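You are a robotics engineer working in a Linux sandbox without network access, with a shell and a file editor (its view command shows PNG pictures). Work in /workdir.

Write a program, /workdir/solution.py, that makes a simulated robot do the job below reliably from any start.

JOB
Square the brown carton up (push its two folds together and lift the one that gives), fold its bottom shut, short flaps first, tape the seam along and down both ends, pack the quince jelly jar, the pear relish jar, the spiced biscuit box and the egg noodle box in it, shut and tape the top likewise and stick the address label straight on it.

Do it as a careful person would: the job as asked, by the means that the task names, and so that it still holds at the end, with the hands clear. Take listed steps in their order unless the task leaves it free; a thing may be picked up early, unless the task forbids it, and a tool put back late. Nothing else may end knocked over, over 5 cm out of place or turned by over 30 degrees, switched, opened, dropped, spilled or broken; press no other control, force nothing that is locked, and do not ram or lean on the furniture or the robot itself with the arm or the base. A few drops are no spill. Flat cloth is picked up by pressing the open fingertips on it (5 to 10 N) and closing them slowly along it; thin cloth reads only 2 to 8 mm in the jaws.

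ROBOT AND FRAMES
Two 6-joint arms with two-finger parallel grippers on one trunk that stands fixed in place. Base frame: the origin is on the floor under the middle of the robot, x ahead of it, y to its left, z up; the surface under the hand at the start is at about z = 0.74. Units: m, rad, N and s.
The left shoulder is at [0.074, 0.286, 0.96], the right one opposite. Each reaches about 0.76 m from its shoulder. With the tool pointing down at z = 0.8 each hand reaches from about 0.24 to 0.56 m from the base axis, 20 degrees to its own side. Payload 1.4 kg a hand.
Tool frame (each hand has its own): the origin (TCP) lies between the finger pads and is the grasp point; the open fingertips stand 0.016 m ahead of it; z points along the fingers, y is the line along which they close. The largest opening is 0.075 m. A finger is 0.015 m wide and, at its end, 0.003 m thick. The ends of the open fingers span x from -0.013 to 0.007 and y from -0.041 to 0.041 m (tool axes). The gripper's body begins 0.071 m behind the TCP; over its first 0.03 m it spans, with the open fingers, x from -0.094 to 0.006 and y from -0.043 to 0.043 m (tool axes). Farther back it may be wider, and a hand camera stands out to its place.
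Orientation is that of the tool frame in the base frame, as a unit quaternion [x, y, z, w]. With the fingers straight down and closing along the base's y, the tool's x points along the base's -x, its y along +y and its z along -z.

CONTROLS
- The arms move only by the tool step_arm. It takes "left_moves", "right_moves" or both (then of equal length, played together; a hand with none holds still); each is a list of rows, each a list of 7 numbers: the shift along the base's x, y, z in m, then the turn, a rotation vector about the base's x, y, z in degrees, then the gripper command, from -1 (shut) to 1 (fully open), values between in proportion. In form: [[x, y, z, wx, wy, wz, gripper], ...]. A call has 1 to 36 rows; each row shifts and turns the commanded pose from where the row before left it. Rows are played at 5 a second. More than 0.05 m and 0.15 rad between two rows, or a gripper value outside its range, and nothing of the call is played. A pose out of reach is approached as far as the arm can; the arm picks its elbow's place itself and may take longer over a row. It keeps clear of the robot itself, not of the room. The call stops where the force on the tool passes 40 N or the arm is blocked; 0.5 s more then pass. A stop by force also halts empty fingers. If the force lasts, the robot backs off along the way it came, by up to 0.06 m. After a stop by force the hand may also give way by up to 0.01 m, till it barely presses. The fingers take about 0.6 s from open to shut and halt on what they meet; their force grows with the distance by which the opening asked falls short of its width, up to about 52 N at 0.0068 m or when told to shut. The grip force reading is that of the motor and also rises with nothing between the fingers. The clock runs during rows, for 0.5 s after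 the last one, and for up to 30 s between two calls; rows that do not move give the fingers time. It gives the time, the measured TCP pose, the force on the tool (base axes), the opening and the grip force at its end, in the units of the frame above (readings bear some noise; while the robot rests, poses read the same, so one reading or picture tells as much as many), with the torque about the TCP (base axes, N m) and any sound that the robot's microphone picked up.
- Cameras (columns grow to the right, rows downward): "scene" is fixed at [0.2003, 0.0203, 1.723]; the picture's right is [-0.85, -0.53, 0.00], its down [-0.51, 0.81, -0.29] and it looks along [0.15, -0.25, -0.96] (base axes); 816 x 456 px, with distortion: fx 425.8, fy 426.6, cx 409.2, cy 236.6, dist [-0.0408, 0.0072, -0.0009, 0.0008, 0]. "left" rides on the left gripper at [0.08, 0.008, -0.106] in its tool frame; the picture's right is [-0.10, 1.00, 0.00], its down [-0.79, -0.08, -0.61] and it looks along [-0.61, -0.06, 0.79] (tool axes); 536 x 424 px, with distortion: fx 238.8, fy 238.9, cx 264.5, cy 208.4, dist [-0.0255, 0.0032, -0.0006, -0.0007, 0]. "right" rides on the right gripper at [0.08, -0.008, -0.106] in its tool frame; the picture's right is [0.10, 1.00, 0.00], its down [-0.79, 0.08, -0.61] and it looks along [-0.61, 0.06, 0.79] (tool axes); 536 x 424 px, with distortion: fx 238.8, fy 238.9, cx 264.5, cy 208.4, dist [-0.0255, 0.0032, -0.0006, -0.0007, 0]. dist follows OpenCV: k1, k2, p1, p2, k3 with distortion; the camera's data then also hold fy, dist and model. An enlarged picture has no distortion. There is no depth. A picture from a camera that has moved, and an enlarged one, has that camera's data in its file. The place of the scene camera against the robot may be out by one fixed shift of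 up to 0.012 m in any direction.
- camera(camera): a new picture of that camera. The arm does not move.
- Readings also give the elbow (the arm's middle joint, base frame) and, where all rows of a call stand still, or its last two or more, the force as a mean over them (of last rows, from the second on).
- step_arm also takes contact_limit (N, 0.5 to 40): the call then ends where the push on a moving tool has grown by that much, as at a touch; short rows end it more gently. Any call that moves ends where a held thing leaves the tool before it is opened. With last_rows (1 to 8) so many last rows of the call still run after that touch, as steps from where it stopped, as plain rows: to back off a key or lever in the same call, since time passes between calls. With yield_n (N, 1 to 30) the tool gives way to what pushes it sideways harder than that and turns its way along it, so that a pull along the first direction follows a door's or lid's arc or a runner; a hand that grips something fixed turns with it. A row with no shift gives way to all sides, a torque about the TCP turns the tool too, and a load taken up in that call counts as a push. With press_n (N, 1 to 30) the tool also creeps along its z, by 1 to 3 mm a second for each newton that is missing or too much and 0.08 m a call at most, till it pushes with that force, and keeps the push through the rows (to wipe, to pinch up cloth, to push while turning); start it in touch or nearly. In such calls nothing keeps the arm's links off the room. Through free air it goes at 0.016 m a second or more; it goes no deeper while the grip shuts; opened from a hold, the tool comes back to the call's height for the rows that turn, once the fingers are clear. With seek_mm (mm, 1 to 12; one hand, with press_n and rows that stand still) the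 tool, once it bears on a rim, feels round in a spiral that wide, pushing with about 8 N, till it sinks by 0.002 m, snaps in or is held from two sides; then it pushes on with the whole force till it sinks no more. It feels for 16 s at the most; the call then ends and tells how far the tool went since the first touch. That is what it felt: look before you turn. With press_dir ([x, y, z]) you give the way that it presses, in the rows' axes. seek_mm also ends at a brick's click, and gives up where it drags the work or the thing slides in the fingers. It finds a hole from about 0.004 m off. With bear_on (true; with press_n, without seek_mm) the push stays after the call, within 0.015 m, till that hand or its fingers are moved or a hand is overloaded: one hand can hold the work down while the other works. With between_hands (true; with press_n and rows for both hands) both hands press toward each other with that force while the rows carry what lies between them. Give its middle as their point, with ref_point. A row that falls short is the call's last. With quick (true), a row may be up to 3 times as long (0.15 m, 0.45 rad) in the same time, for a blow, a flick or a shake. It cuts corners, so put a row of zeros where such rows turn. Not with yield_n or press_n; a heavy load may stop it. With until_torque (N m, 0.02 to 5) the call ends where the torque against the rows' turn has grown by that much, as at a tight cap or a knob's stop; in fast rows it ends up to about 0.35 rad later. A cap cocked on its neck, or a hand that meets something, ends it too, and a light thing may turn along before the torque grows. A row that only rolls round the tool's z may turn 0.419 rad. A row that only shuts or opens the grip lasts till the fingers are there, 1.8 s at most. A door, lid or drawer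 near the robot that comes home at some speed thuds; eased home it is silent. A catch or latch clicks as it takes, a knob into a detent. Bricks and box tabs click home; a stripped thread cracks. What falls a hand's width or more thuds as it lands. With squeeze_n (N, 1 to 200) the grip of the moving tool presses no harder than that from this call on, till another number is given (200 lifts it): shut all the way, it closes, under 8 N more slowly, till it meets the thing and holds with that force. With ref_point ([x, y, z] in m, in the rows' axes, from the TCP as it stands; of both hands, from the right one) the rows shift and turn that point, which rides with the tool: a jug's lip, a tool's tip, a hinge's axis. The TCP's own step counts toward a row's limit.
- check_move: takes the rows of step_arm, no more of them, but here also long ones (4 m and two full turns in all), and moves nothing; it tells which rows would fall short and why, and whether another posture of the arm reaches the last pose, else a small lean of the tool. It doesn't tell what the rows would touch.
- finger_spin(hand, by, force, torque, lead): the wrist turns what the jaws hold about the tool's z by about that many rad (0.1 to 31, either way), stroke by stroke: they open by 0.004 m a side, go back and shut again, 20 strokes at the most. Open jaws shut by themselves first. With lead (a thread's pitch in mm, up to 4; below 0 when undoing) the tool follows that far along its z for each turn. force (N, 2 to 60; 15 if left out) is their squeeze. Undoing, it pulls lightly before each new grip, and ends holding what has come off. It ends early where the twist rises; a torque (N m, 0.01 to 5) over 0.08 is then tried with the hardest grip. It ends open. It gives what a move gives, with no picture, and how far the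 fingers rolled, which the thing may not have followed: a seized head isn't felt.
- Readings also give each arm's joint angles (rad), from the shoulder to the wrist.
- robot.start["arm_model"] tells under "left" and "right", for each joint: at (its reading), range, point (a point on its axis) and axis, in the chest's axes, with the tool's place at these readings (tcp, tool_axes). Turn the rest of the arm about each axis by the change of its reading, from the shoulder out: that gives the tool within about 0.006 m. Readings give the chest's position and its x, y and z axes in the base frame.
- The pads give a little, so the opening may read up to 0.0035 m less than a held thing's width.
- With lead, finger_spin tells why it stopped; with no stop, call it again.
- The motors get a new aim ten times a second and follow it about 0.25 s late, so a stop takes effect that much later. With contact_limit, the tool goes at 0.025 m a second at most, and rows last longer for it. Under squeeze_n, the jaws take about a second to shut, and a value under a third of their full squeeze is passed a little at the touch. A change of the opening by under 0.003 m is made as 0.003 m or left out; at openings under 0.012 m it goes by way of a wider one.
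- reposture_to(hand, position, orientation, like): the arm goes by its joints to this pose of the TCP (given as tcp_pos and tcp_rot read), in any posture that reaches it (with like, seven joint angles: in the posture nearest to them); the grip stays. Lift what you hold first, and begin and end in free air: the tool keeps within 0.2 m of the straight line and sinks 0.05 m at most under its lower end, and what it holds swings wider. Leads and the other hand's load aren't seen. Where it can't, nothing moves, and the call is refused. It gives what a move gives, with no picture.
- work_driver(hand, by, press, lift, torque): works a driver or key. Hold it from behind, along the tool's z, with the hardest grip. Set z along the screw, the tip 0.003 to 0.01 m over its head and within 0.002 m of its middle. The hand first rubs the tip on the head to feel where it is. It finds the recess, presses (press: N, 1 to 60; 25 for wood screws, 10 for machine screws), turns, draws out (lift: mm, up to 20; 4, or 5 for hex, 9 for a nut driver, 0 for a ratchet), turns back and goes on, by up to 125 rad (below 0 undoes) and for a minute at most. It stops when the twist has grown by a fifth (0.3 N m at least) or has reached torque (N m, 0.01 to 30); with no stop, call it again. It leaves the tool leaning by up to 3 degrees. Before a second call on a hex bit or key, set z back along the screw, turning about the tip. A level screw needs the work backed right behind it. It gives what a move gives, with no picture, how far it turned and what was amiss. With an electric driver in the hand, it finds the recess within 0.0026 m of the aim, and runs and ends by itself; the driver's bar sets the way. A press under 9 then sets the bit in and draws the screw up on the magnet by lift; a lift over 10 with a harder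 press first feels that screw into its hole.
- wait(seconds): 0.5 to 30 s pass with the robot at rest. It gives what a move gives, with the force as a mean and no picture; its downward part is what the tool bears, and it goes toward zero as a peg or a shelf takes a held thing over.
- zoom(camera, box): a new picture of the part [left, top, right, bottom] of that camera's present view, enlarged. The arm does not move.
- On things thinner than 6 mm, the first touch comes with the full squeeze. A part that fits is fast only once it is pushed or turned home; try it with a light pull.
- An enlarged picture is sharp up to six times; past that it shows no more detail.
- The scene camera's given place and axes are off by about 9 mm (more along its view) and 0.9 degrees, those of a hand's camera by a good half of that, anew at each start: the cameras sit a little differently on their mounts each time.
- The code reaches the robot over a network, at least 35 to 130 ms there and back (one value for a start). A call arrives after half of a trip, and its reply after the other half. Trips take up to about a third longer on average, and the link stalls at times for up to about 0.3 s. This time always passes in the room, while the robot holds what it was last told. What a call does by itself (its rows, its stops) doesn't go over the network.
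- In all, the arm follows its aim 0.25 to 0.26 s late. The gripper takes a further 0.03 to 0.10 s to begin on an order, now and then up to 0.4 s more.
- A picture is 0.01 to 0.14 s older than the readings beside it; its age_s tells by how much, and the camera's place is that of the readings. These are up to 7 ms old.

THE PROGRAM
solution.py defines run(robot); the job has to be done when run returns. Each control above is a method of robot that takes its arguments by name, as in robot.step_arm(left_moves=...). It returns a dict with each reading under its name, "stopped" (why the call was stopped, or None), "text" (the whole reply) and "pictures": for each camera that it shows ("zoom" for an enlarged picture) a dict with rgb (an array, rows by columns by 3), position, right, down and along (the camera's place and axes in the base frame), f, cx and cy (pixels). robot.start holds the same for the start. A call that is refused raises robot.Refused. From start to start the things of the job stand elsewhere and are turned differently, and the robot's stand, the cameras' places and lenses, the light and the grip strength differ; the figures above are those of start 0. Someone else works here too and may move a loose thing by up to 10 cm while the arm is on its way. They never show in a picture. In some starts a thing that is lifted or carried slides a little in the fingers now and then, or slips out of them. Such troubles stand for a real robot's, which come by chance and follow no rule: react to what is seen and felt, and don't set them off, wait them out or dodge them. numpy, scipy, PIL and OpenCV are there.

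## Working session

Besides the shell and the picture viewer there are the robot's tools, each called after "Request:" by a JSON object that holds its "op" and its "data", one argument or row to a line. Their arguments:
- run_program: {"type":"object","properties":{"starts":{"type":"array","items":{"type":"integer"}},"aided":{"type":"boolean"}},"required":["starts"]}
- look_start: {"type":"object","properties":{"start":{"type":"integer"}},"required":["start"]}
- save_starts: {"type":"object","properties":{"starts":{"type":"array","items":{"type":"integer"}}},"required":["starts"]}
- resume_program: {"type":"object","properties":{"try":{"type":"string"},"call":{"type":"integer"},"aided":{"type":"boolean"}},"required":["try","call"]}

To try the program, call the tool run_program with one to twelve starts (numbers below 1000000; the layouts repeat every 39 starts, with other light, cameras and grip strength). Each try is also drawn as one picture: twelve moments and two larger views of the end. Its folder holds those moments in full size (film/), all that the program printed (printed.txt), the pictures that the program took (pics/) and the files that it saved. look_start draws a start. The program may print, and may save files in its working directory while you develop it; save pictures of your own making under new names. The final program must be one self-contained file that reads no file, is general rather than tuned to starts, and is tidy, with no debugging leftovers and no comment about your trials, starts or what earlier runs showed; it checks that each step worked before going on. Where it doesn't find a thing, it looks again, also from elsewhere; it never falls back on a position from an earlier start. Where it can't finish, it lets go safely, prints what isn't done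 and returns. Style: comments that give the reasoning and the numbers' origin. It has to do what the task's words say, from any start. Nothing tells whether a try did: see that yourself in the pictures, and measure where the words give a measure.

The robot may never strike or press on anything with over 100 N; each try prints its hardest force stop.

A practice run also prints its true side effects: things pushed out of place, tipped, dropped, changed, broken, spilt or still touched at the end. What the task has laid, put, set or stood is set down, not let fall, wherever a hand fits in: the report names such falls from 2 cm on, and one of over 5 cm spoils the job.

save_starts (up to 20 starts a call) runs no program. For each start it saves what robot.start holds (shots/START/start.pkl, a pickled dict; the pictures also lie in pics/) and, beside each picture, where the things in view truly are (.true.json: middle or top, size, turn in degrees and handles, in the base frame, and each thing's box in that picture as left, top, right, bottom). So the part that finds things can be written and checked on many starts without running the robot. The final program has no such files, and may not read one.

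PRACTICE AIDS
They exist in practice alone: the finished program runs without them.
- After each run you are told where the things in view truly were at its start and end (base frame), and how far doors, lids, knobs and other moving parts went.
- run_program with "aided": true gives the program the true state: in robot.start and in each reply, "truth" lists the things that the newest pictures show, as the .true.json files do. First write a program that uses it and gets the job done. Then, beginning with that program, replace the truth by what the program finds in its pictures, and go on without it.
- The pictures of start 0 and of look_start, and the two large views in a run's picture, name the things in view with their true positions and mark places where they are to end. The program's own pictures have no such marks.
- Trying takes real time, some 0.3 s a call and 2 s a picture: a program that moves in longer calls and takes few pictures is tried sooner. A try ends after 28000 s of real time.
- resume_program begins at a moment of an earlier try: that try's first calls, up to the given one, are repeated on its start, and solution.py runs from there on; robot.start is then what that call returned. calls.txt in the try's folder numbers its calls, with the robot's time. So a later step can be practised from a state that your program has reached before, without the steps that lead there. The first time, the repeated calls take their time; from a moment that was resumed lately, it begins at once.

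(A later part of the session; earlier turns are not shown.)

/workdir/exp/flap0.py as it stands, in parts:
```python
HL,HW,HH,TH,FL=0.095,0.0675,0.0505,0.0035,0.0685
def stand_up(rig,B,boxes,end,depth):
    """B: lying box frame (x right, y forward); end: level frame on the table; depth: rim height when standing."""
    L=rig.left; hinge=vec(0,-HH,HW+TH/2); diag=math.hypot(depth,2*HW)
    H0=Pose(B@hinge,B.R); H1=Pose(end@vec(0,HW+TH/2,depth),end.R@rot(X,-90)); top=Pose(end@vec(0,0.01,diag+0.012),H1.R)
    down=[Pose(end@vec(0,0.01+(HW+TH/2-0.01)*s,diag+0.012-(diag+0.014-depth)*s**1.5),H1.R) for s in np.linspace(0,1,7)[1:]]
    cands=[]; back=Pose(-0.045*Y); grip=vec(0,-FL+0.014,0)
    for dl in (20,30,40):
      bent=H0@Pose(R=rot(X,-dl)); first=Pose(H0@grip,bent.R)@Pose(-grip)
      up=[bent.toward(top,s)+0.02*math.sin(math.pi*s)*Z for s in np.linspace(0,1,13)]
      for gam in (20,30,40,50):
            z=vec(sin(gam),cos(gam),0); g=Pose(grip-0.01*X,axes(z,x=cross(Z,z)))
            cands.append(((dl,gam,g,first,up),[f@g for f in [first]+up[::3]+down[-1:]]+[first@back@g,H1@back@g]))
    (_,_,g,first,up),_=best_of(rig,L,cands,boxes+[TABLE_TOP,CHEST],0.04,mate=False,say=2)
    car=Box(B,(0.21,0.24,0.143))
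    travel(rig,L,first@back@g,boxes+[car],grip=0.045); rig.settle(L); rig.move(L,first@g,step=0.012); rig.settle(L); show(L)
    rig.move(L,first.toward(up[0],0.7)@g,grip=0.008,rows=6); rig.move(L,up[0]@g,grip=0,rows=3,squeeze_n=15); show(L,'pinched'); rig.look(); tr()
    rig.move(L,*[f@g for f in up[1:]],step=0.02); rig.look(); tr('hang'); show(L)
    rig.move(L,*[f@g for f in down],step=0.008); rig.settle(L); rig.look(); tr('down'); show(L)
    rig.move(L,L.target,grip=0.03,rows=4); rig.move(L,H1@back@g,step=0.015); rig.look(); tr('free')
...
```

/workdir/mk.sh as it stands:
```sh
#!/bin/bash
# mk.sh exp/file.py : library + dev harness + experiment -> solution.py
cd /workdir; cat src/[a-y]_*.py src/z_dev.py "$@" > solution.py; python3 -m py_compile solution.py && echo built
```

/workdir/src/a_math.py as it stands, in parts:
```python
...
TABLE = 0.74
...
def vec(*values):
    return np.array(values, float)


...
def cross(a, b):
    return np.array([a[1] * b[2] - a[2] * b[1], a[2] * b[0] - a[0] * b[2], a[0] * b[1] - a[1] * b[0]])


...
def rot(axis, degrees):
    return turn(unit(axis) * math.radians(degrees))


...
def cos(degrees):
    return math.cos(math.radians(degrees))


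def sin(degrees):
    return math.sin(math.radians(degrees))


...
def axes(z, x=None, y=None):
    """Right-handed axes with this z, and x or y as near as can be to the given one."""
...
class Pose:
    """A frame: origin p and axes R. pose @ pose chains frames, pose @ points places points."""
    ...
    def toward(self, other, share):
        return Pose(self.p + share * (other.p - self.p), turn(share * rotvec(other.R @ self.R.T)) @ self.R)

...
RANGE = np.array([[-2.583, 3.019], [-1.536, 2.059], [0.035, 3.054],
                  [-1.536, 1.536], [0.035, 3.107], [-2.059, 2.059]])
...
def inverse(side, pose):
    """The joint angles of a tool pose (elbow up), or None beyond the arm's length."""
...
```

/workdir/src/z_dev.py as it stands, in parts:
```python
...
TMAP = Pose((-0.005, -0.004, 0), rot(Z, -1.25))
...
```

View /workdir/start0/pics/000_scene.png

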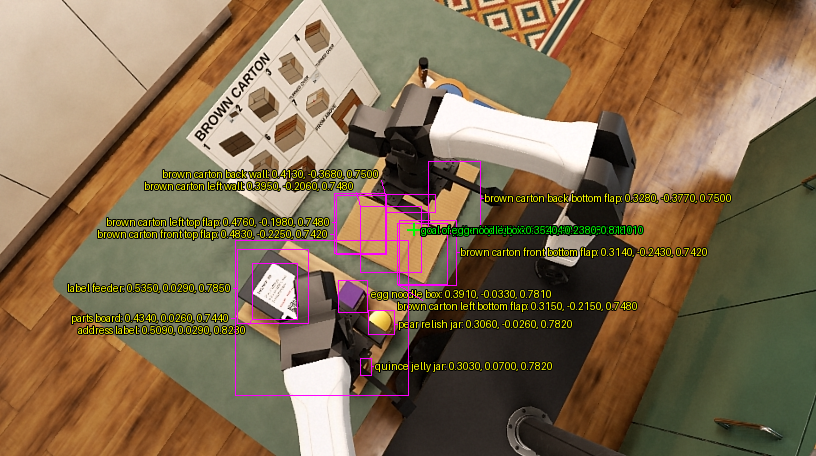

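```bash
cd /workdir && cat tools/dry.py tools/lay.py exp/e16.py exp/gun0.py exp/e8.py exp/e10.py; ls runs runs/026_start28 runs/026_start28/film; cat shots/28/pics/*scene*.true.json | head -c 5000
```

```text
"""dry.py [start] : run solution.py against a kinematic mock (catches typos and reach errors)"""
import sys,pickle,runpy,os,copy,re,json,glob,numpy as np
exec(open('/workdir/tools/lib.py').read())
class Mock:
    class Refused(Exception): pass
    def __init__(s,n,ck):
        s.start=pickle.load(open(f'/workdir/shots/{n}/start.pkl','rb')); s.t=0; s.rows=0
        T={}
        for f in glob.glob(f'/workdir/shots/{n}/pics/*.true.json'):
            for x in json.load(open(f))['things']: T[x['name']]=x
        s.truth=s.start['truth']=list(T.values())
        s.pose={h:Pose(s.start[h+'_tcp_pos'],Rotation.from_quat(s.start[h+'_tcp_rot']).as_matrix()) for h in('left','right')}; s.g={'left':1,'right':1}
        if ck:
            import types; m=sys.modules.setdefault('sol',types.ModuleType('sol')); m.__getattr__=lambda k: globals().get(k) or type(k,(),{})
            rig,_,_,T=pickle.load(open('/workdir/runs/'+ck,'rb')); del sys.modules['sol']
            s.pose={a.name:a.aim for a in rig.arms}; s.start['time_s']=s.t=1
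            s.truth=s.start['truth']=list(T.values())
    def rep(s,**k):
        r=dict(s.start); r.update(stopped=None,text='',time_s=round(s.t,1),truth=s.truth)
        for h,sd in(('left',-1),('right',1)):
            q=inverse(sd,s.pose[h]); r[h+'_joint angles']=np.insert(q,2,0).tolist(); r[h+'_tcp_pos']=s.pose[h].p.tolist(); r[h+'_tcp_rot']=Rotation.from_matrix(s.pose[h].R).as_quat().tolist(); r[h+'_gripper_width']=(s.g[h]+1)*0.0375
        r.update(k); return r
    def step_arm(s,**kw):
        for h in('left','right'):
            for r in kw.get(h+'_moves',[]):
                assert norm(r[:3])<=0.05 and norm(np.radians(r[3:6]))<=0.15 and abs(r[6])<=1
                s.pose[h]=Pose(s.pose[h].p+r[:3],turn(np.radians(r[3:6]))@s.pose[h].R); s.g[h]=r[6]
        s.t+=0.5+0.2*max(len(kw.get(h+'_moves',[])) for h in('left','right')); return s.rep()
    def wait(s,seconds): s.t+=seconds; return s.rep()
    def check_move(s,**kw): return s.rep(text='every row is in reach')
    def camera(s,camera): return s.rep(pictures={camera:s.start['pictures'][camera]})
    def zoom(s,camera,box): return s.rep(pictures={'zoom':s.start['pictures'][camera]})
src=open('/workdir/solution.py').read()
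m=re.findall(r"begin\(robot, *'([^']+)'",src); ck=m[-1] if m else None
n=int(re.search(r'start(\d+)',ck).group(1))%39 if ck else int(sys.argv[1])
os.makedirs('/tmp/dry',exist_ok=True); os.chdir('/tmp/dry')
g=runpy.run_path('/workdir/solution.py'); mk=Mock(n,ck); G=g['run'].__globals__; G['DRY']=True
if not ck:
    def nocal(rig):
        rig.play({arm: G['joint_line'](arm.side, arm.goal, G['PARKED']) for arm in rig.arms}); return []
    G['calibrate']=nocal
import io,contextlib
buf=io.StringIO()
try:
    with contextlib.redirect_stdout(buf if '-v' not in sys.argv else sys.stdout): g['run'](mk)
    print('dry run ok, robot time',round(mk.t))
except Exception:
    import traceback; print(buf.getvalue()[-600:]); print(traceback.format_exc()[-900:])
exec(open('/workdir/tools/lib.py').read())
def things(n):
    T={}
    for f in glob.glob(f'/workdir/shots/{n}/pics/*.true.json'):
        for x in json.load(open(f))['things']:
            nm=x['name'].replace('brown carton ','')
            if nm=='parts board' and x['centre'][1]<-0.28: nm='gun board'
            T[nm]=x
    return T
def layout(n):
    T=things(n); o={}
    for nm,sg,d in (('front bottom flap',-1,(0,-0.0505)),('back bottom flap',1,(0.135,-0.0505)),('front top flap',1,(0,0.0505)),('back top flap',-1,(0.135,0.0505))):
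        if nm in T:
            e=sg*unit(T[nm]['axis'])*1.0; e[2]=0; e=unit(e)
            if nm in('back bottom flap',): e=unit(T[nm]['axis'])
            if nm=='front top flap': e=unit(T[nm]['axis'])
            if nm=='back top flap': e=-unit(T[nm]['axis'])
            a=cross(Z,e); p=np.array(T[nm]['pivot'])-d[0]*e-d[1]*a; p[2]=0.742; o['K']=Pose(p,np.column_stack([e,a,Z])); break
    for k,nm in (('B','parts board'),('G','blue tape gun'),('GB','gun board'),('card','leaflet'),('lab','address label'),('feed','label feeder')):
        if nm in T: o[k]=Pose(T[nm]['centre'],rot(Z,T[nm]['yaw']))
    o['T']=T
    return o
if __name__=='__main__':
  for n in range(39):
    o=layout(n); f=lambda k: '%5.2f %5.2f %4.0f'%(*o[k].p[:2],heading(o[k].R[:,0])) if k in o else ' '*16
    s=o['K']@vec(0,-0.119,0); A=o['K']@vec(-0.097,0,0)
    print('%2d K %s | B %s | G %s | card %s | strip %.2f gapA %.3f'%(n,f('K'),f('B'),f('G'),f('card'),norm(s[:2]-(0.06,0.3)),abs((o['B'].inv()@A)[0])-0.105 if 'B' in o else 9))
def run(robot):
    rig,K=begin(robot,'026_start28/ck_over.pkl'); L,R=rig.arms
    K=TMAP@Pose((0.5,-0.184,0.742),rot(Z,-90)); e,a=K.R[:,0],K.R[:,1]
    def st(tag): rig.look(); print(tag,f'[{PX.n}] phi={tphi()} C={PX.now.get("brown carton",{}).get("centre")} R={K.inv()@(R.pose@at)} F={R.felt(at).round(1)}')
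    Rm=axes(-Z*cos(25)-e*sin(25),x=-a); sg=np.sign(Rm[:,1]@e); at=vec(-0.001,sg*0.0375,0.016)
    def nrm(phi): return -e*sin(phi)+Z*cos(phi)
    def P(phi,back=0): return at_point(K@vec(0.095+0.122*cos(phi),0,0.0015+0.122*sin(phi))-(0.0035+back)*nrm(phi),Rm,at)
    car=Box(K+0.068*Z,(0.21,0.24,0.14))
    travel(rig,R,P(90,0.03),room()+[car],grip=WIDEST); rig.settle(R)
    for F,hold in ((3,0),(3,25)):
        rig.move(R,*[P(p) for p in range(95,136,10)],step=0.015)
        if F: rig.play({R:[R.goal]*3},{R:(at,F*nrm(135))})
        if hold: rig.robot.wait(seconds=hold)
        st(f'F={F} hold={hold}')
        rig.move(R,*[P(p) for p in range(125,94,-10)],P(95,0.04),step=0.012); st('  rest')
    rig.move(L,L.target+0.01*Z,step=0.005); rig.move(L,L.target-0.05*a+0.03*Z); ck('sq',rig,K)
    for F in (5,10):
        phi=90 if DRY else tphi()
        if not DRY: K=tcar()
        B=Pose(K@vec(0.0675*cos(phi),0,0.069),K.R); B.p[2]=0.811
        S=turn_over(rig,B,room(),((-0.119,0.119),(-0.071,0.071)),(-0.035,0.025),55,Pose((0.44,-0.19,0),rot(Z,-85)),F=F)
        if S: break
        rig.look()
    ck('up',rig,S)
ROLLER=vec(0.143,-0.052,0)
GUNW=5.7
def gwork(d,th):
    u=-d*cos(th)-Z*sin(th); v=-d*sin(th)+Z*cos(th)
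    return np.column_stack([u,v,cross(u,v)])
def ggrasp(al,sg,u0=-0.06,w0=0): return Pose((u0,-0.0175,w0),axes(vec(sin(al),0,-cos(al)),x=sg*vec(cos(al),0,sin(al))))
def gunpose():
    g=PX.T['blue tape gun']; return Pose(g['centre'],rot(Z,g['yaw']))
def shut(rig,arm,to,rows):
    rig.play({arm:[arm.goal]*rows},grips={arm:to})
def run(robot):
    rig,st=begin(robot,'016_start28/ck_cal.pkl'); L,R=rig.arms
    G=gunpose()
    sil=[]
    cam=(rig.scene_error@rig.scene).p
    p=vec(0.42,0.0,1.05); view=unit(p-cam); z=rot(Z,60)@X; z=unit(z-view*(view@z))
    for g in (0.075,0):
      for roll in (-90,0,90):
        T=Pose(p,axes(z,x=view)@rot(Z,roll)); jgo(rig,R,T,grip=g); rig.settle(R); show(R)
        sil.append((zoom_at(rig,p-0.11*z,0.16,tag='sil'),R.pose,g))
    jgo(rig,R,Pose((0.35,-0.45,0.95),DOWN),grip=0.05)
    _register(); pickle.dump(sil,open('sil.pkl','wb'))
    gr=ggrasp(0,-1,-0.065,-0.002); T=G@gr
    rig.move(R,T+0.1*Z); rig.move(R,T+0.05*Z); rig.settle(R); rig.move(R,T,step=0.015); rig.settle(R); show(R); keep(rig.look(R),'gun')
    shut(rig,R,0.02,6); shut(rig,R,0,2); show(R,'shut'); print(tg('blue tape gun'))
    R.carried=[(gr.inv()@vec(0.0,0,0),-GUNW*Z)]
    rig.move(R,T+0.04*Z,step=0.01); show(R,'lift'); print(tg('blue tape gun'),R.strain())
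    c=G@vec(0.03,0.01,0); G2=G.turned(rot(Z,35-heading(G.R[:,0])),c)-0.04*X+0.015*Y; T=G2@gr
    rig.move(R,T+0.04*Z); show(R); print(R.strain()); rig.move(R,T,step=0.008); R.carried=[]; shut(rig,R,0,2); show(R,'down'); shut(rig,R,0.05,6); rig.move(R,T+0.07*Z); keep(rig.look(R),'gun'); print(tg('blue tape gun'),G2.p)
    G2=G2 if DRY else gunpose(); gr=ggrasp(0,1,-0.065,-0.002); T=G2@gr
    jgo(rig,R,T+0.07*Z); rig.settle(R); rig.move(R,T,step=0.015); rig.settle(R); keep(rig.look(R),'gun')
    shut(rig,R,0.02,6); shut(rig,R,0,2); show(R,'shut'); print(tg('blue tape gun'))
    R.carried=[(gr.inv()@vec(0.0,0,0),-GUNW*Z)]
    rig.move(R,T+0.07*Z,step=0.015); show(R,'lift'); print(tg('blue tape gun'),R.strain())
    W=Pose((0.47,-0.3,0.85),gwork(Y,90))@Pose(-ROLLER)
    jgo(rig,R,W@gr); rig.settle(R); show(R,'up'); print(tg('blue tape gun'),W.p,R.strain())
    ck('gun',rig,gr)
    for th in (45,0,-0.1):
        W=Pose((0.47,-0.3,0.9),gwork(Y,th))@Pose(-ROLLER)
        jgo(rig,R,W@gr); rig.settle(R); show(R,'th'); print(tg('blue tape gun'),W.p,R.strain())
    zoom_at(rig,W@ROLLER,0.08,tag='head')
def run(robot):
    rig,gr=begin(robot,'017_start28/ck_gun.pkl'); L,R=rig.arms
    gr=ggrasp(0,1,-0.048,-0.002); at=gr.inv()@ROLLER
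    R.carried=[(gr.inv()@vec(0.005,0,0),-5.2*Z)]
    def P(p,th): return Pose(p,gwork(Y,th))@Pose(-ROLLER)@gr
    def go(p,th,F=None,step=0.01,**kw):
        path=[];T0=R.target@gr.inv(); p0=T0@ROLLER; th0=math.degrees(math.atan2(-T0.R[2,0],-T0.R[1,0]))
        n=int(max(norm(p-p0)/step,abs(th-th0)/(step*300)))+1
        for k in range(1,n+1): path.append(R.solve(P(p0+(p-p0)*k/n,th0+(th-th0)*k/n)))
        rig.play({R:path},None if F is None else {R:(at,np.array(F,float))},**kw)
        print(f'[{PX.n}] th={th} want={p} roller={R.pose@at} F={R.felt(at).round(1)}')
    a=vec(0.515,-0.29,0.752)
    go(a+0.08*Z,45,step=0.025); rig.settle(R)
    go(a+0.02*Z,45); go(a,45); go(a,45,[0,0,-9]); zoom_at(rig,a,0.1,tag='a')
    go(a+0.03*Y,45,[0,0,-9]); zoom_at(rig,a,0.1,tag='b')
    go(a+0.08*Y,45,[0,0,-9]); go(a+0.12*Y,45,[0,0,-9]); zoom_at(rig,a+0.06*Y,0.12,tag='c')
    ck('laid',rig,gr)
    for th in (80,95,109):
        go(a+0.12*Y,th,[0,0,-9]); zoom_at(rig,a+0.1*Y,0.1,tag=f'th{th}')
    go(a+0.14*Y,109,[0,0,-9])
    go(a+0.16*Y+0.06*Z,105,[0,0,0]); zoom_at(rig,a+0.1*Y,0.14,tag='up')
runs:
003_start3
004_start3
005_start7
006_start7
007_start7
008_start7
009_start7
010_start7
011_start7
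012_start2
013_start3
014_start28
015_start28
016_start28
017_start28
018_start28
019_start28
020_start28
021_start28
022_start28
023_start28
024_start28
025_start28
026_start28
027_start28
028_start28

runs/026_start28:
calls.txt
ck_dragged.pkl
ck_over.pkl
film
film.png
pics
printed.txt
solution.py

runs/026_start28/film:
00_175s.png
01_175s.png
02_188s.png
03_193s.png
04_202s.png
05_206s.png
06_217s.png
07_224s.png
08_235s.png
09_239s.png
10_260s.png
11_260s.png
{"time_s": 0.0, "things": [{"name": "quince jelly jar", "centre": [0.365, 0.137, 0.782], "size": [0.051, 0.051, 0.068], "yaw": -95.0, "tilt": 0, "foot_top_z": [0.748, 0.816], "box": [338, 269, 370, 303]}, {"name": "brown carton inside", "top": [0.434, -0.153, 0.811], "size": [0.178, 0.123], "yaw": -115.0}, {"name": "pear relish jar", "centre": [0.358, 0.042, 0.782], "size": [0.051, 0.051, 0.068], "yaw": -95.0, "tilt": 0, "foot_top_z": [0.748, 0.816], "box": [394, 273, 423, 307]}, {"name": "spiced biscuit box", "centre": [0.45, 0.135, 0.776], "size": [0.075, 0.048, 0.056], "yaw": -95.0, "tilt": 0, "foot_top_z": [0.748, 0.804], "box": [333, 222, 378, 257]}, {"name": "egg noodle box", "centre": [0.442, 0.025, 0.781], "size": [0.06, 0.044, 0.066], "yaw": -95.0, "tilt": 0, "foot_top_z": [0.748, 0.814], "box": [399, 225, 435, 260]}, {"name": "address label", "centre": [0.566, 0.073, 0.823], "size": [0.076, 0.114, 0.0], "yaw": -95.0, "tilt": 0, "foot_top_z": [0.822, 0.824], "box": [366, 139, 413, 202]}, {"name": "brown carton back bottom flap", "centre": [0.342, -0.259, 0.75], "handles": [[0.305, -0.276, 0.75]], "moves": "turns", "axis": [-0.42, -0.91, 0.0], "pivot": [0.373, -0.273, 0.75], "now": 0.0, "shut_open": [90.0, 0.0], "box": [520, 262, 626, 337]}, {"name": "brown carton back wall", "centre": [0.419, -0.294, 0.75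], "moves": "turns", "axis": [-0.91, 0.42, 0.0], "pivot": [0.379, -0.381, 0.748], "now": 178.0, "shut_open": [90.0, 0.0], "box": [531, 213, 647, 299]}, {"name": "brown carton front bottom flap", "centre": [0.398, -0.136, 0.742], "handles": [[0.387, -0.097, 0.742]], "moves": "turns", "axis": [0.42, 0.91, 0.0], "pivot": [0.429, -0.15, 0.742], "now": 0.0, "shut_open": [90.0, 0.0], "box": [452, 261, 545, 308]}, {"name": "brown carton left bottom flap", "centre": [0.413, -0.113, 0.748], "handles": [[0.38, -0.121, 0.749]], "moves": "turns", "axis": [-0.42, -0.91, 0.03], "pivot": [0.444, -0.127, 0.748], "now": 0.0, "shut_open": [90.0, 0.0], "box": [453, 232, 531, 292]}, {"name": "brown carton left wall", "centre": [0.486, -0.146, 0.748], "moves": "turns", "axis": [-0.91, 0.42, 0.0], "pivot": [0.458, -0.208, 0.749], "now": 2.0, "shut_open": [90.0, 0.0], "box": [465, 188, 551, 260]}, {"name": "brown carton back top flap", "centre": [0.496, -0.33, 0.75], "handles": [[0.52, -0.34, 0.75]], "moves": "turns", "axis": [0.42, 0.91, 0.0], "pivot": [0.465, -0.315, 0.75], "now": 0.0, "shut_open": [90.0, 0.0], "box": [554, 182, 578, 224]}, {"name": "brown carton front top flap", "centre": [0.552, -0.207, 0.742], "handles": [[0.576, -0.218, 0.742]], "moves": "turns", "axis": [-0.42, -0.91, 0.0], "pivot": [0.521, -0.193, 0.742], "now": 0.0, "shut_open": [90.0, 0.0], "box": [499, 156, 565, 213]}, {"name": "brown carton left top flap", "centre": [0.56, -0.18, 0.748], "handles": [[0.584, -0.191, 0.748]], "moves": "turns", "axis": [0.42, 0.91, -0.03], "pivot": [0.529, -0.166, 0.748], "now": 0.0, "shut_open": [90.0, 0.0], "box": [485, 158, 562, 213]}, {"name": "blue tape gun", "centre": [0.475, -0.551, 0.777], "size": [0.307, 0.125, 0.058], "yaw": -11.0, "tilt": 0, "foot_top_z": [0.748, 0.806], "handles":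 [[0.38, -0.551, 0.777]], "box": [698, 144, 774, 295]}, {"name": "parts board", "centre": [0.491, 0.079, 0.744], "size": [0.21, 0.33, 0.008], "yaw": -95.0, "tilt": 0, "foot_top_z": [0.74, 0.748], "box": [323, 137, 448, 315]}]}
```

```bash
cd /workdir && cat > /tmp/su.py <<'E'
exec(open('/workdir/tools/lib.py').read())
exec(open('/workdir/exp/car0.py').read()); exec(open('/workdir/exp/flap0.py').read())
K=TMAP@Pose((0.5,-0.184,0.742),rot(Z,-90)); B=Pose(K@vec(0.012,0,0.069),K.R); end=Pose((0.41,-0.2,TABLE),rot(Z,-85)); depth=0.1695
hinge=vec(0,-HH,HW+TH/2); diag=math.hypot(depth,2*HW)
H0=Pose(B@hinge,B.R); H1=Pose(end@vec(0,HW+TH/2,depth),end.R@rot(X,-90)); top=Pose(end@vec(0,0.01,diag+0.012),H1.R)
back=Pose(-0.045*Y); grip=vec(0,-FL+0.014,0)
for side in (-1,1):
 for dl in (0,20,40):
  bent=H0@Pose(R=rot(X,-dl)); first=Pose(H0@grip,bent.R)@Pose(-grip)
  for gam in (20,40,65,80):
   for s in (1,-1):
    z=vec(-side*sin(gam),cos(gam),0); g=Pose(grip+side*0.01*X,axes(z,x=s*cross(Z,z)))
    out=[]
    for f in (first@back,first,bent.toward(top,0.5),top,H1,H1@back):
        q=inverse(side,f@g)
        if q is None: out.append('  far  '); continue
        m=np.minimum(q-RANGE[:,0],RANGE[:,1]-q); j=m.argmin(); out.append('J%d%+5.0f'%(j+1,np.degrees(m[j])))
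    print(side,dl,gam,s,' '.join(out))
E
python3 /tmp/su.py; cat tools/lib.py
```

```text
import glob,sys,pickle,json,time,os
for _f in sorted(glob.glob('/workdir/src/[a-y]_*.py')): exec(compile(open(_f).read(),_f,'exec'))
np.set_printoptions(precision=4,suppress=True,linewidth=170)
import types
_m=sys.modules.setdefault('sol',types.ModuleType('sol')); _m.__getattr__=lambda k,_g=globals(): _g[k] if k in _g else type(k,(),{})
def loadpic(path):
    j=json.load(open(path+'.json')); j['rgb']=cv2.imread(path+'.png')[...,::-1]; return j
def loadck(p): return pickle.load(open('/workdir/runs/'+p,'rb'))
def calview(rig,path,start):
    """View of a saved picture with its calibrated pose (unloaded hand)."""
    v=View(loadpic(path)); nm=path.split('_')[-1]
    if norm(v.pose.p-rig.scene.p)<0.01: v.pose=rig.scene_error@v.pose; return v
    for arm in rig.arms:
        if nm not in (arm.name,'zoom'): continue
        m0=Pose(start[arm.name+'_tcp_pos'],Rotation.from_quat(start[arm.name+'_tcp_rot']).as_matrix()).inv()@View(start['pictures'][arm.name]).pose
        q=inverse(arm.side,v.pose@m0.inv()); v.pose=forward(arm.side,q+arm.offset+FLEX*own_weight(arm.side,q))@arm.mount; v.arm=arm; return v
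def draw(v,pts,col=(255,0,0),s=1,img=None):
    for u in v.project(np.array(pts)).reshape(-1,2):
        if abs(u).max()<5000: cv2.drawMarker(v.rgb if img is None else img,(int(round((u[0]+.5)*s-.5)),int(round((u[1]+.5)*s-.5))),col,cv2.MARKER_CROSS,9,1)Traceback (most recent call last):
  File "/tmp/su.py", line 3, in <module>
    K=TMAP@Pose((0.5,-0.184,0.742),rot(Z,-90)); B=Pose(K@vec(0.012,0,0.069),K.R); end=Pose((0.41,-0.2,TABLE),rot(Z,-85)); depth=0.1695
      ^^^^
NameError: name 'TMAP' is not defined
```

```bash
cd /workdir && sed -i '2i TMAP = Pose((-0.005, -0.004, 0), rot(Z, -1.25))' /tmp/su.py && python3 /tmp/su.py
```

```text
-1 0 20 1 J4  +23 J4  +26 J3  +49   far     far     far  
-1 0 20 -1 J4  +10 J4  +13 J6  -16   far     far     far  
-1 0 40 1 J4  +13 J4  +16 J6  +69   far     far     far  
-1 0 40 -1 J4   +6 J4  +10 J6   -9 J6  -29 J6  -25   far  
-1 0 65 1 J4   +6 J4  +10 J4  +60 J5  +53 J5  +49 J3  +43
-1 0 65 -1 J4   +8 J4  +14 J6   -8 J6  -41 J6  -38 J6  -38
-1 0 80 1 J4   +6 J4  +11 J4  +42 J5  +48 J5  +43 J5  +43
-1 0 80 -1 J4  +14 J4  +20 J6  -12 J6  -53 J6  -51 J6  -51
-1 20 20 1 J5  +39 J5  +43   far     far     far     far  
-1 20 20 -1 J6   +2 J6   +5 J6  -20   far     far     far  
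-1 20 40 1 J4  +45 J4  +44 J4  +70   far     far     far  
-1 20 40 -1 J6  +10 J6  +11 J6  -14 J6  -29 J6  -25   far  
-1 20 65 1 J4  +25 J4  +26 J5  +69 J5  +53 J5  +49 J3  +43
-1 20 65 -1 J6  +12 J6  +13 J6  -15 J6  -41 J6  -38 J6  -38
-1 20 80 1 J4  +17 J4  +19 J4  +48 J5  +48 J5  +43 J5  +43
-1 20 80 -1 J6  +11 J6  +11 J6  -21 J6  -53 J6  -51 J6  -51
-1 40 20 1 J5  +54 J5  +56   far     far     far     far  
-1 40 20 -1 J6  -14 J6  -11 J6  -22   far     far     far  
-1 40 40 1 J6  +66 J6  +64 J4  +56   far     far     far  
-1 40 40 -1 J6   -5 J6   -3 J6  -18 J6  -29 J6  -25   far  
-1 40 65 1 J4  +46 J4  +43 J5  +64 J5  +53 J5  +49 J3  +43
-1 40 65 -1 J6   -3 J6   -2 J6  -22 J6  -41 J6  -38 J6  -38
-1 40 80 1 J4  +29 J4  +28 J5  +52 J5  +48 J5  +43 J5  +43
-1 40 80 -1 J6   -7 J6   -6 J6  -30 J6  -53 J6  -51 J6  -51
1 0 20 1 J4  -74 J4  -50 J6  +33 J4   +2 J4   +8 J4   -4
1 0 20 -1 J4  -80 J4  -57 J3  +34 J4   -1 J4   +5 J4   -8
1 0 40 1 J4  -48 J4  -32 J3  +40 J4   +2 J4   +8 J4   -3
1 0 40 -1 J4  -84 J4  -57 J6  +28 J4   -1 J4   +5 J4   -7
1 0 65 1 J4  -24 J4  -13 J5  +17 J4   -7 J4   -3 J4  -11
1 0 65 -1 J4  -54 J4  -36 J6   -2 J4  -14 J4   -7 J4  -19
1 0 80 1 J4  -20 J4  -29 J4   +0 J4  -26 J4  -26 J4  -33
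1 0 80 -1 J4   -3 J4  -11 J6  -60 J4  -38 J4  -36 J4  -46
1 20 20 1 J3   -6 J3   +4 J6  +33 J4   +2 J4   +8 J4   -4
1 20 20 -1 J3   -7 J3   +1 J6  +39 J4   -1 J4   +5 J4   -8
1 20 40 1 J3   +5 J3  +15 J5  +42 J4   +2 J4   +8 J4   -3
1 20 40 -1 J3   -9 J3   +1 J6  +28 J4   -1 J4   +5 J4   -7
1 20 65 1 J5   +8 J5  +10 J5  +19 J4   -7 J4   -3 J4  -11
1 20 65 -1 J3   +5 J5  +13 J6   -0 J4  -14 J4   -7 J4  -19
1 20 80 1 J4   +4 J5   +4 J4   -2 J4  -26 J4  -26 J4  -33
1 20 80 -1 J6  -14 J6  -24 J6  -53 J4  -38 J4  -36 J4  -46
1 40 20 1 J3  +12 J3  +15 J6  +33 J4   +2 J4   +8 J4   -4
1 40 20 -1 J3  +13 J3  +14 J6  +39 J4   -1 J4   +5 J4   -8
1 40 40 1 J3  +19 J3  +24 J6  +43 J4   +2 J4   +8 J4   -3
1 40 40 -1 J3  +11 J3  +13 J6  +28 J4   -1 J4   +5 J4   -7
1 40 65 1 J5  +14 J5  +14 J5  +22 J4   -7 J4   -3 J4  -11
1 40 65 -1 J6   +1 J6   +6 J6   +2 J4  -14 J4   -7 J4  -19
1 40 80 1 J5   +8 J5   +7 J4   -5 J4  -26 J4  -26 J4  -33
1 40 80 -1 J6  -48 J6  -56 J6  -44 J4  -38 J4  -36 J4  -46
```

View /workdir/runs/028_start28/film.png

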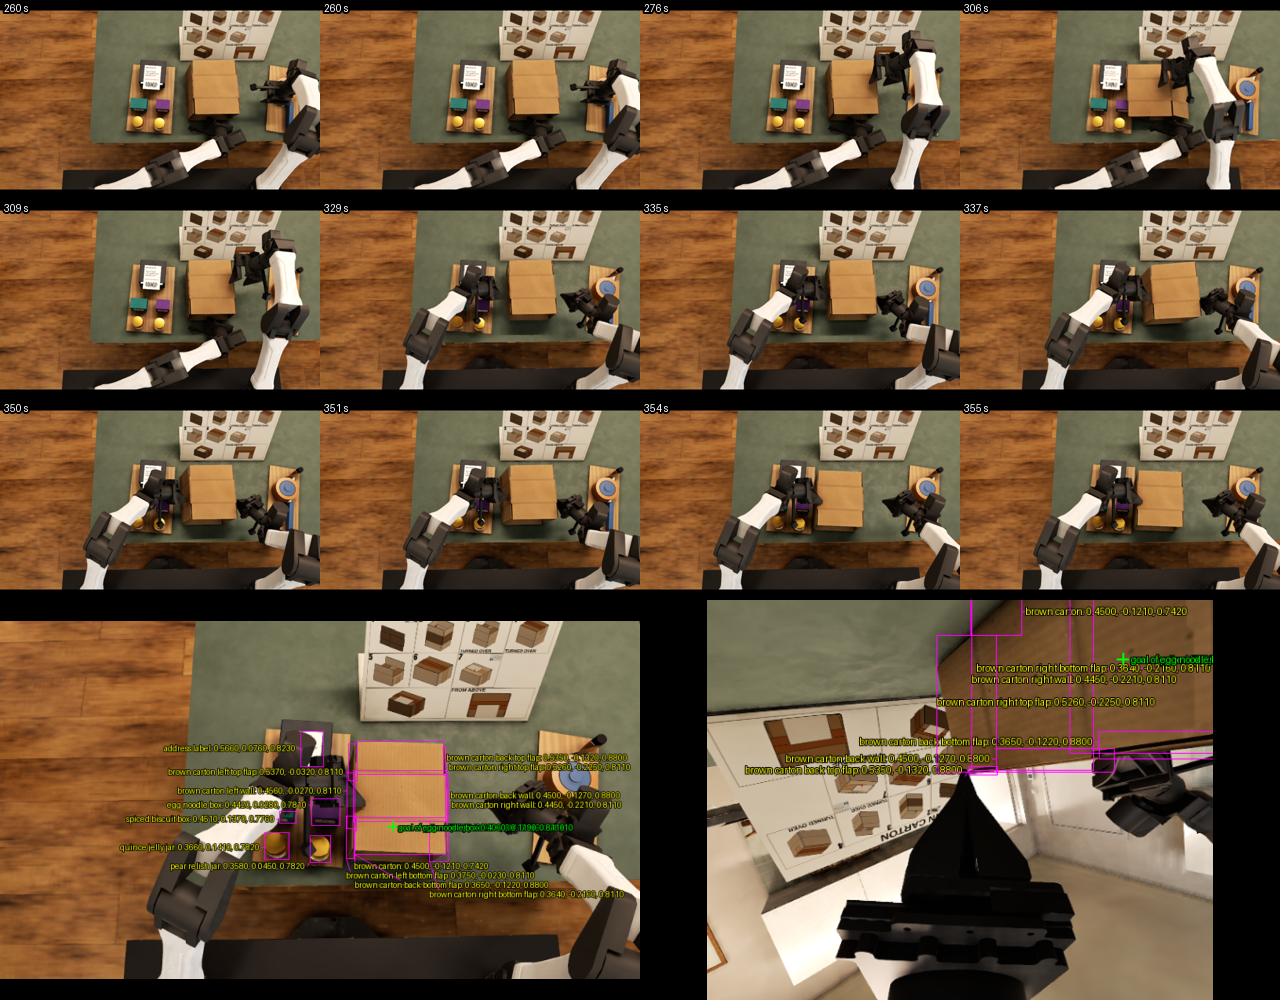

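```bash
cd /workdir && sed -i 's/for dl in (20,30,40):/for dl in (10,20):/; s/for gam in (20,30,40,50):/for gam in (50,57,65):/' exp/flap0.py && ./mk.sh exp/car0.py exp/flap0.py exp/e17.py && python3 tools/dry.py -v | grep -v '^[A-Za-z ]*\[' | tail -20
```

```text
built
best (20, 65) room 0.46 clear 0.029
== ck stand call 152 t=34.0
best (0, 55, 0) room 0.89 clear 0.011
gap 0.005166941249964575 R-longs 0.007544720654448675
best (30, 60, -45) room 1.09 clear 0.018
== ck closed call 188 t=86.9
dry run ok, robot time 99
```

Request:
{"op": "resume_program", "data": {
  "try": "runs/026_start28",
  "call": 128,
  "aided": true
}}

```text
start 28: the program ran to its end; ended at 365 s after 59 calls; force stops 0; side effects: none; picture: runs/029_start28/film.png
truly, at the start (base frame, m): quince jelly jar middle [0.365, 0.137, 0.782], turned -95.0 degrees; brown carton inside top [0.434, -0.153, 0.811], turned -115.0 degrees; pear relish jar middle [0.358, 0.042, 0.782], turned -95.0 degrees; spiced biscuit box middle [0.45, 0.135, 0.776], turned -95.0 degrees; egg noodle box middle [0.442, 0.025, 0.781], turned -95.0 degrees; address label middle [0.566, 0.073, 0.823], turned -95.0 degrees; brown carton back bottom flap middle [0.342, -0.259, 0.75], turned to 0.0 degrees (shut 90.0, open 0.0); brown carton back wall middle [0.419, -0.294, 0.75], turned to 178.0 degrees (shut 90.0, open 0.0); brown carton front bottom flap middle [0.398, -0.136, 0.742], turned to 0.0 degrees (shut 90.0, open 0.0); brown carton left bottom flap middle [0.413, -0.113, 0.748], turned to 0.0 degrees (shut 90.0, open 0.0); brown carton left wall middle [0.486, -0.146, 0.748], turned to 2.0 degrees (shut 90.0, open 0.0); brown carton back top flap middle [0.496, -0.33, 0.75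], turned to 0.0 degrees (shut 90.0, open 0.0); brown carton front top flap middle [0.552, -0.207, 0.742], turned to 0.0 degrees (shut 90.0, open 0.0); brown carton left top flap middle [0.56, -0.18, 0.748], turned to 0.0 degrees (shut 90.0, open 0.0); blue tape gun middle [0.475, -0.551, 0.777], turned -11.0 degrees; parts board middle [0.491, 0.079, 0.744], turned -95.0 degrees
truly, at the end (base frame, m): brown carton middle [0.358, -0.157, 0.859], turned -14.0 degrees; quince jelly jar middle [0.366, 0.141, 0.782], turned -95.0 degrees; brown carton inside top [0.375, -0.09, 0.904], turned -14.0 degrees; pear relish jar middle [0.358, 0.045, 0.782], turned -95.0 degrees; spiced biscuit box middle [0.451, 0.137, 0.776], turned -95.0 degrees; egg noodle box middle [0.442, 0.028, 0.781], turned -95.0 degrees; address label middle [0.566, 0.076, 0.823], turned -95.0 degrees; brown carton front bottom flap middle [0.358, -0.158, 0.944], turned to -1.5 degrees (shut 90.0, open 0.0); brown carton back bottom flap middle [0.437, -0.042, 0.944], turned to -1.4 degrees (shut 90.0, open 0.0); brown carton right bottom flap middle [0.491, -0.123, 0.94], turned to 1.3 degrees (shut 90.0, open 0.0); brown carton left bottom flap middle [0.304, -0.076, 0.94], turned to 0.7 degrees (shut 90.0, open 0.0); brown carton back wall middle [0.436, -0.042, 0.859], turned to 111.1 degrees (shut 90.0, open 0.0); brown carton right wall middle [0.491, -0.123, 0.859], turned to 68.9 degrees (shut 90.0, open 0.0); brown carton left wall middle [0.304, -0.076, 0.859], turned to 68.9 degrees (shut 90.0, open 0.0); brown carton front top flap middle [0.359, -0.156, 0.774], turned to 1.4 degrees (shut 90.0, open 0.0); brown carton right top flap middle [0.491, -0.124, 0.778], turned to -0.7 degrees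 (shut 90.0, open 0.0)
truly, parts that move: brown carton back bottom flap turns from 90 (shut) to 0 (open) degrees: 0 at the start, -14 to 0 on the way, -1.4 at the end; brown carton back wall turns from 90 (shut) to 0 (open) degrees: 178 at the start, 95.2 to 178 on the way, 111.1 at the end; brown carton front bottom flap turns from 90 (shut) to 0 (open) degrees: 0 at the start, -3.7 to 0 on the way, -1.5 at the end; brown carton left bottom flap turns from 90 (shut) to 0 (open) degrees: 0 at the start, 0 to 7 on the way, 0.7 at the end; brown carton left wall turns from 90 (shut) to 0 (open) degrees: 2 at the start, 2 to 84.8 on the way, 68.9 at the end; brown carton back top flap turns from 90 (shut) to 0 (open) degrees: 0 at the start, -1 to 3 on the way, -0.2 at the end; brown carton front top flap turns from 90 (shut) to 0 (open) degrees: 0 at the start, 0 to 1.4 on the way, 1.4 at the end; brown carton left top flap turns from 90 (shut) to 0 (open) degrees: 0 at the start, -1.5 to 0 on the way, -1.4 at the end
0 lw=81 rbf=0 rtf=0 rw=81
hang [144] C=[0.288, -0.1924, 0.914] yaw=-84.25 tilt=87 bbf=-2 btf=0 bw=102 fbf=-0 lbf=0 lw=78 rbf=0 rtf=0 rw=78
 [144] l p=[ 0.4172 -0.1876  1.0171] err=[-1.8  1.6 -6.1] rerr=[1.  0.1 0.3] F=[-0.7  1.2  1.4] w=0.0029
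down [147] C=[0.35, -0.1898, 0.861] yaw=-84.25 tilt=88 bbf=-1 btf=0 bw=102 fbf=-0 lbf=0 lw=78 rbf=0 rtf=0 rw=78
 [147] l p=[ 0.4789 -0.1843  0.9626] err=[ 0.8 -0.3  0.6] rerr=[-0.1 -0.2  0.2] F=[-0.2  0.3  0. ] w=0.0029
free [150] C=[0.349, -0.1918, 0.859] yaw=-84.25 tilt=90 bbf=0 bw=102 fbf=-0 lbf=0 lw=78 rbf=0 rtf=0 rw=78
{'back bottom flap': array([ 0.4867, -0.2058,  0.91  ]), 'left bottom flap': array([ 0.408, -0.102,  0.906]), 'right bottom flap': array([ 0.4277, -0.2955,  0.906 ]), 'front bottom flap': array([ 0.349 , -0.1918,  0.91  ]), 'right top flap': array([ 0.4277, -0.2955,  0.812 ])} [0.349, -0.1918, 0.859]
rim [ 0.4178 -0.1988  0.91  ] 2 -83.76911382047632
== ck stand call 150 t=295.7
best (0, 55, 0) room 0.90 clear 0.011
gap 0.005166941249964672 R-longs 0.0075447206544487656
short [159] C=[0.3313, -0.2254, 0.867] yaw=-28.25 tilt=96 bbf=-14 btf=3 bw=141 fbf=-4 lbf=7 ltf=0 lw=39 rbf=2 rtf=-0 rw=39
 [159] l p=[ 0.3838 -0.1338  0.9374] err=[ 0.6  6.  17.1] rerr=[-0.9  0.5  1.1] F=[ 1.8 -5.6 -5.5] w=0.0
 [159] r p=[ 0.4491 -0.2194  0.9429] err=[ 15.6 -20.6  21.4] rerr=[-3.3 -4.8 -2.6] F=[ 0.7  3.8 -7.6] w=0.0749
R holds [164] C=[0.3311, -0.1844, 0.867] yaw=-30.25 tilt=86 bbf=-5 btf=1 bw=125 fbf=-0 ftf=1 lbf=1 ltf=0 lw=55 rbf=2 rtf=-1 rw=55
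 [164] r p=[ 0.434  -0.1991  0.9206] err=[ 0.5 -0.2 -0.9] rerr=[-0.   0.  -0.1] F=[-0.2 -0.  -1.2] w=0.0749
best (30, 60, -45) room 1.12 clear 0.018
near [170] C=[0.3505, -0.1668, 0.859] yaw=-14.25 tilt=90 bbf=-1 btf=-0 bw=112 fbf=-1 ftf=1 lbf=1 lw=68 rbf=1 rtf=-1 rw=68
 [170] l p=[ 0.3837 -0.1306  0.9177] err=[-2.4  3.1 -7.6] rerr=[1.2 1.1 0. ] F=[ 0.2 -0.2 -0.6] w=0.0
L holds [173] C=[0.3505, -0.1678, 0.859] yaw=-14.25 tilt=90 bbf=-1 btf=-0 bw=112 fbf=-1 ftf=1 lbf=1 lw=68 rbf=1 rtf=-1 rw=68
 [173] l p=[ 0.3829 -0.1301  0.9147] err=[ -3.3   3.6 -10.6] rerr=[1.3 1.4 0. ] F=[-0.2  0.4 -1.7] w=0.0
far [182] C=[0.3505, -0.1678, 0.859] yaw=-14.25 tilt=90 bbf=-1 btf=-0 bw=112 fbf=-2 ftf=1 lbf=1 lw=68 rbf=1 rtf=-1 rw=68
 [182] r p=[ 0.4314 -0.2363  0.9187] err=[ -8.1   0.4 -10.1] rerr=[-0.2  2.   0.1] F=[-0.6 -0.3  1.2] w=0.0
== ck closed call 183 t=351.8
let go [186] C=[0.3495, -0.1688, 0.859] yaw=-15.25 tilt=90 bbf=-1 btf=-0 bw=111 fbf=-2 ftf=1 lbf=1 lw=69 rbf=1 rtf=-1 rw=69
```

View /workdir/runs/029_start28/film.png

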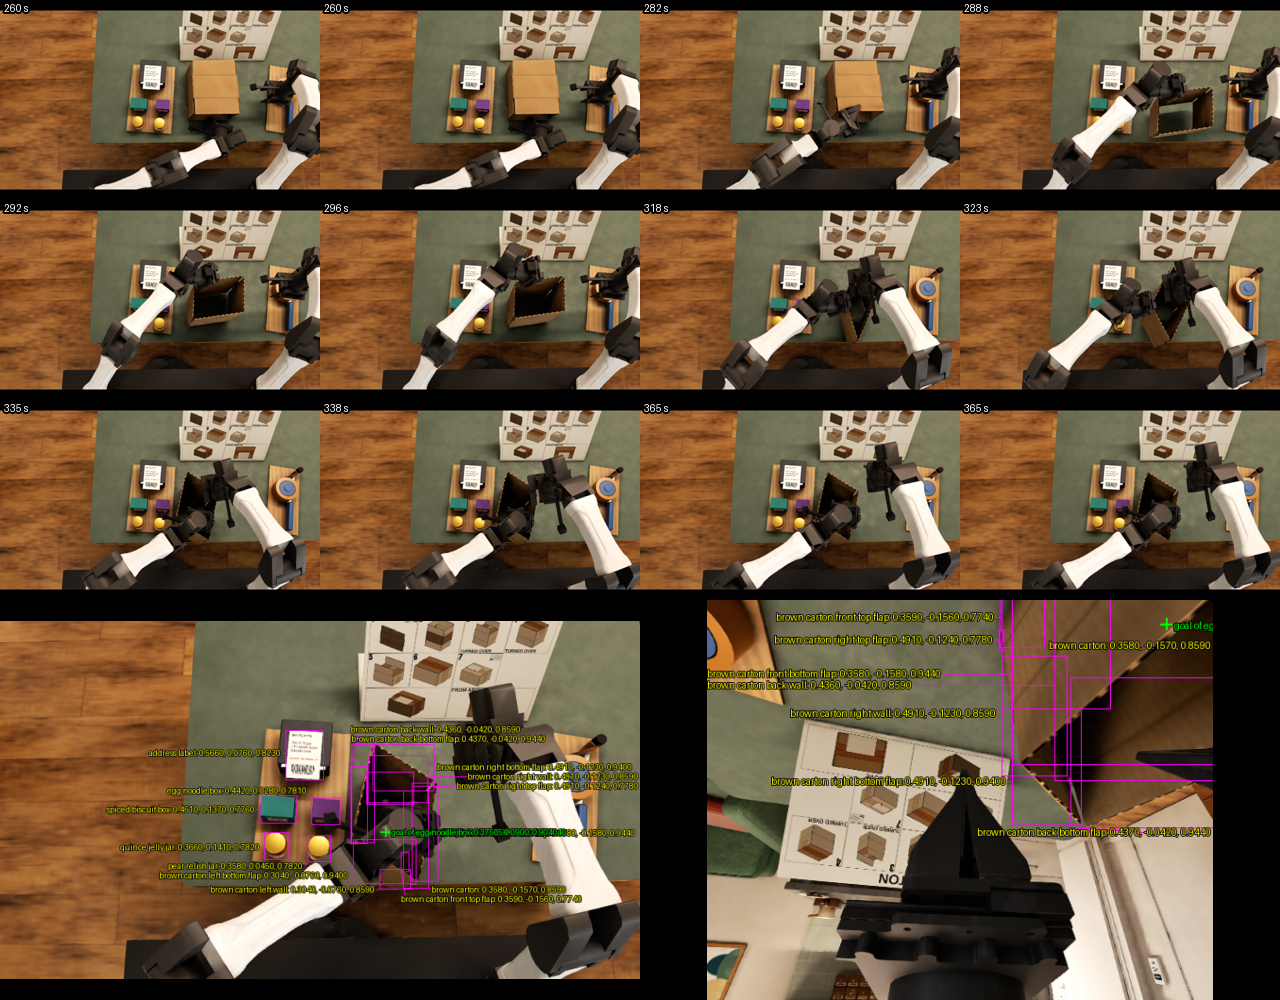

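```bash
cd /workdir; head -12 runs/029_start28/printed.txt; sed -n '150,162p' runs/029_start28/calls.txt | cut -c1-200; ls runs/029_start28 runs/029_start28/film runs/029_start28/pics | head -70 | tr '\n' ' '
```

```text
best (20, 65) room 0.46 clear 0.029
 [139] l p=[ 0.3879 -0.196   0.877 ] err=[ 2.1  2.6 -3.3] rerr=[0.6 0.3 0.6] F=[-0.4 -0.1  0.4] w=0.0461
pinched [141] l p=[ 0.3907 -0.1994  0.9037] err=[ 1.5 -0.7  4.8] rerr=[-0.4 -1.6 -0.2] F=[-0.3  0.4 -0.6] w=0.0029
 [142] C=[0.4759, -0.1975, 0.751] yaw=-92.25 tilt=7 bbf=-10 btf=0 bw=99 fbf=-0 lbf=0 lw=81 rbf=0 rtf=0 rw=81
hang [144] C=[0.288, -0.1924, 0.914] yaw=-84.25 tilt=87 bbf=-2 btf=0 bw=102 fbf=-0 lbf=0 lw=78 rbf=0 rtf=0 rw=78
 [144] l p=[ 0.4172 -0.1876  1.0171] err=[-1.8  1.6 -6.1] rerr=[1.  0.1 0.3] F=[-0.7  1.2  1.4] w=0.0029
down [147] C=[0.35, -0.1898, 0.861] yaw=-84.25 tilt=88 bbf=-1 btf=0 bw=102 fbf=-0 lbf=0 lw=78 rbf=0 rtf=0 rw=78
 [147] l p=[ 0.4789 -0.1843  0.9626] err=[ 0.8 -0.3  0.6] rerr=[-0.1 -0.2  0.2] F=[-0.2  0.3  0. ] w=0.0029
free [150] C=[0.349, -0.1918, 0.859] yaw=-84.25 tilt=90 bbf=0 bw=102 fbf=-0 lbf=0 lw=78 rbf=0 rtf=0 rw=78
{'back bottom flap': array([ 0.4867, -0.2058,  0.91  ]), 'left bottom flap': array([ 0.408, -0.102,  0.906]), 'right bottom flap': array([ 0.4277, -0.2955,  0.906 ]), 'front bottom flap': array([ 0.349 , -0.1918,  0.91  ]), 'right top flap': array([ 0.4277, -0.2955,  0.812 ])} [0.349, -0.1918, 0.859]
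rim [ 0.4178 -0.1988  0.91  ] 2 -83.76911382047632
== ck stand call 150 t=295.7
150 295.8 s camera
151 302.0 s step_arm
152 308.5 s step_arm
153 309.8 s step_arm
154 310.8 s step_arm
155 311.8 s step_arm
156 312.8 s step_arm
157 314.2 s step_arm
158 318.0 s step_arm
159 318.1 s camera
160 319.2 s step_arm
161 320.6 s step_arm
162 321.6 s step_arm
runs/029_start28: calls.txt ck_closed.pkl ck_stand.pkl film film.png k165_short.jpg k183_long.jpg k187_free.jpg log.pkl pics printed.txt solution.py  runs/029_start28/film: 00_260s.png 01_260s.png 02_282s.png 03_288s.png 04_292s.png 05_296s.png 06_318s.png 07_323s.png 08_335s.png 09_338s.png 10_365s.png 11_365s.png  runs/029_start28/pics: 163_scene.json 163_scene.png 178_scene.json 178_scene.png 180_scene.json 180_scene.png 183_scene.json 183_scene.png 186_scene.json 186_scene.png 196_scene.json 196_scene.png 201_scene.json 201_scene.png 202_zoom.json 202_zoom.png 207_scene.json 207_scene.png 210_scene.json 210_scene.png 219_scene.json 219_scene.png 220_zoom.json 220_zoom.png 223_scene.json 223_scene.png 224_zoom.json 224_zoom.png 
```

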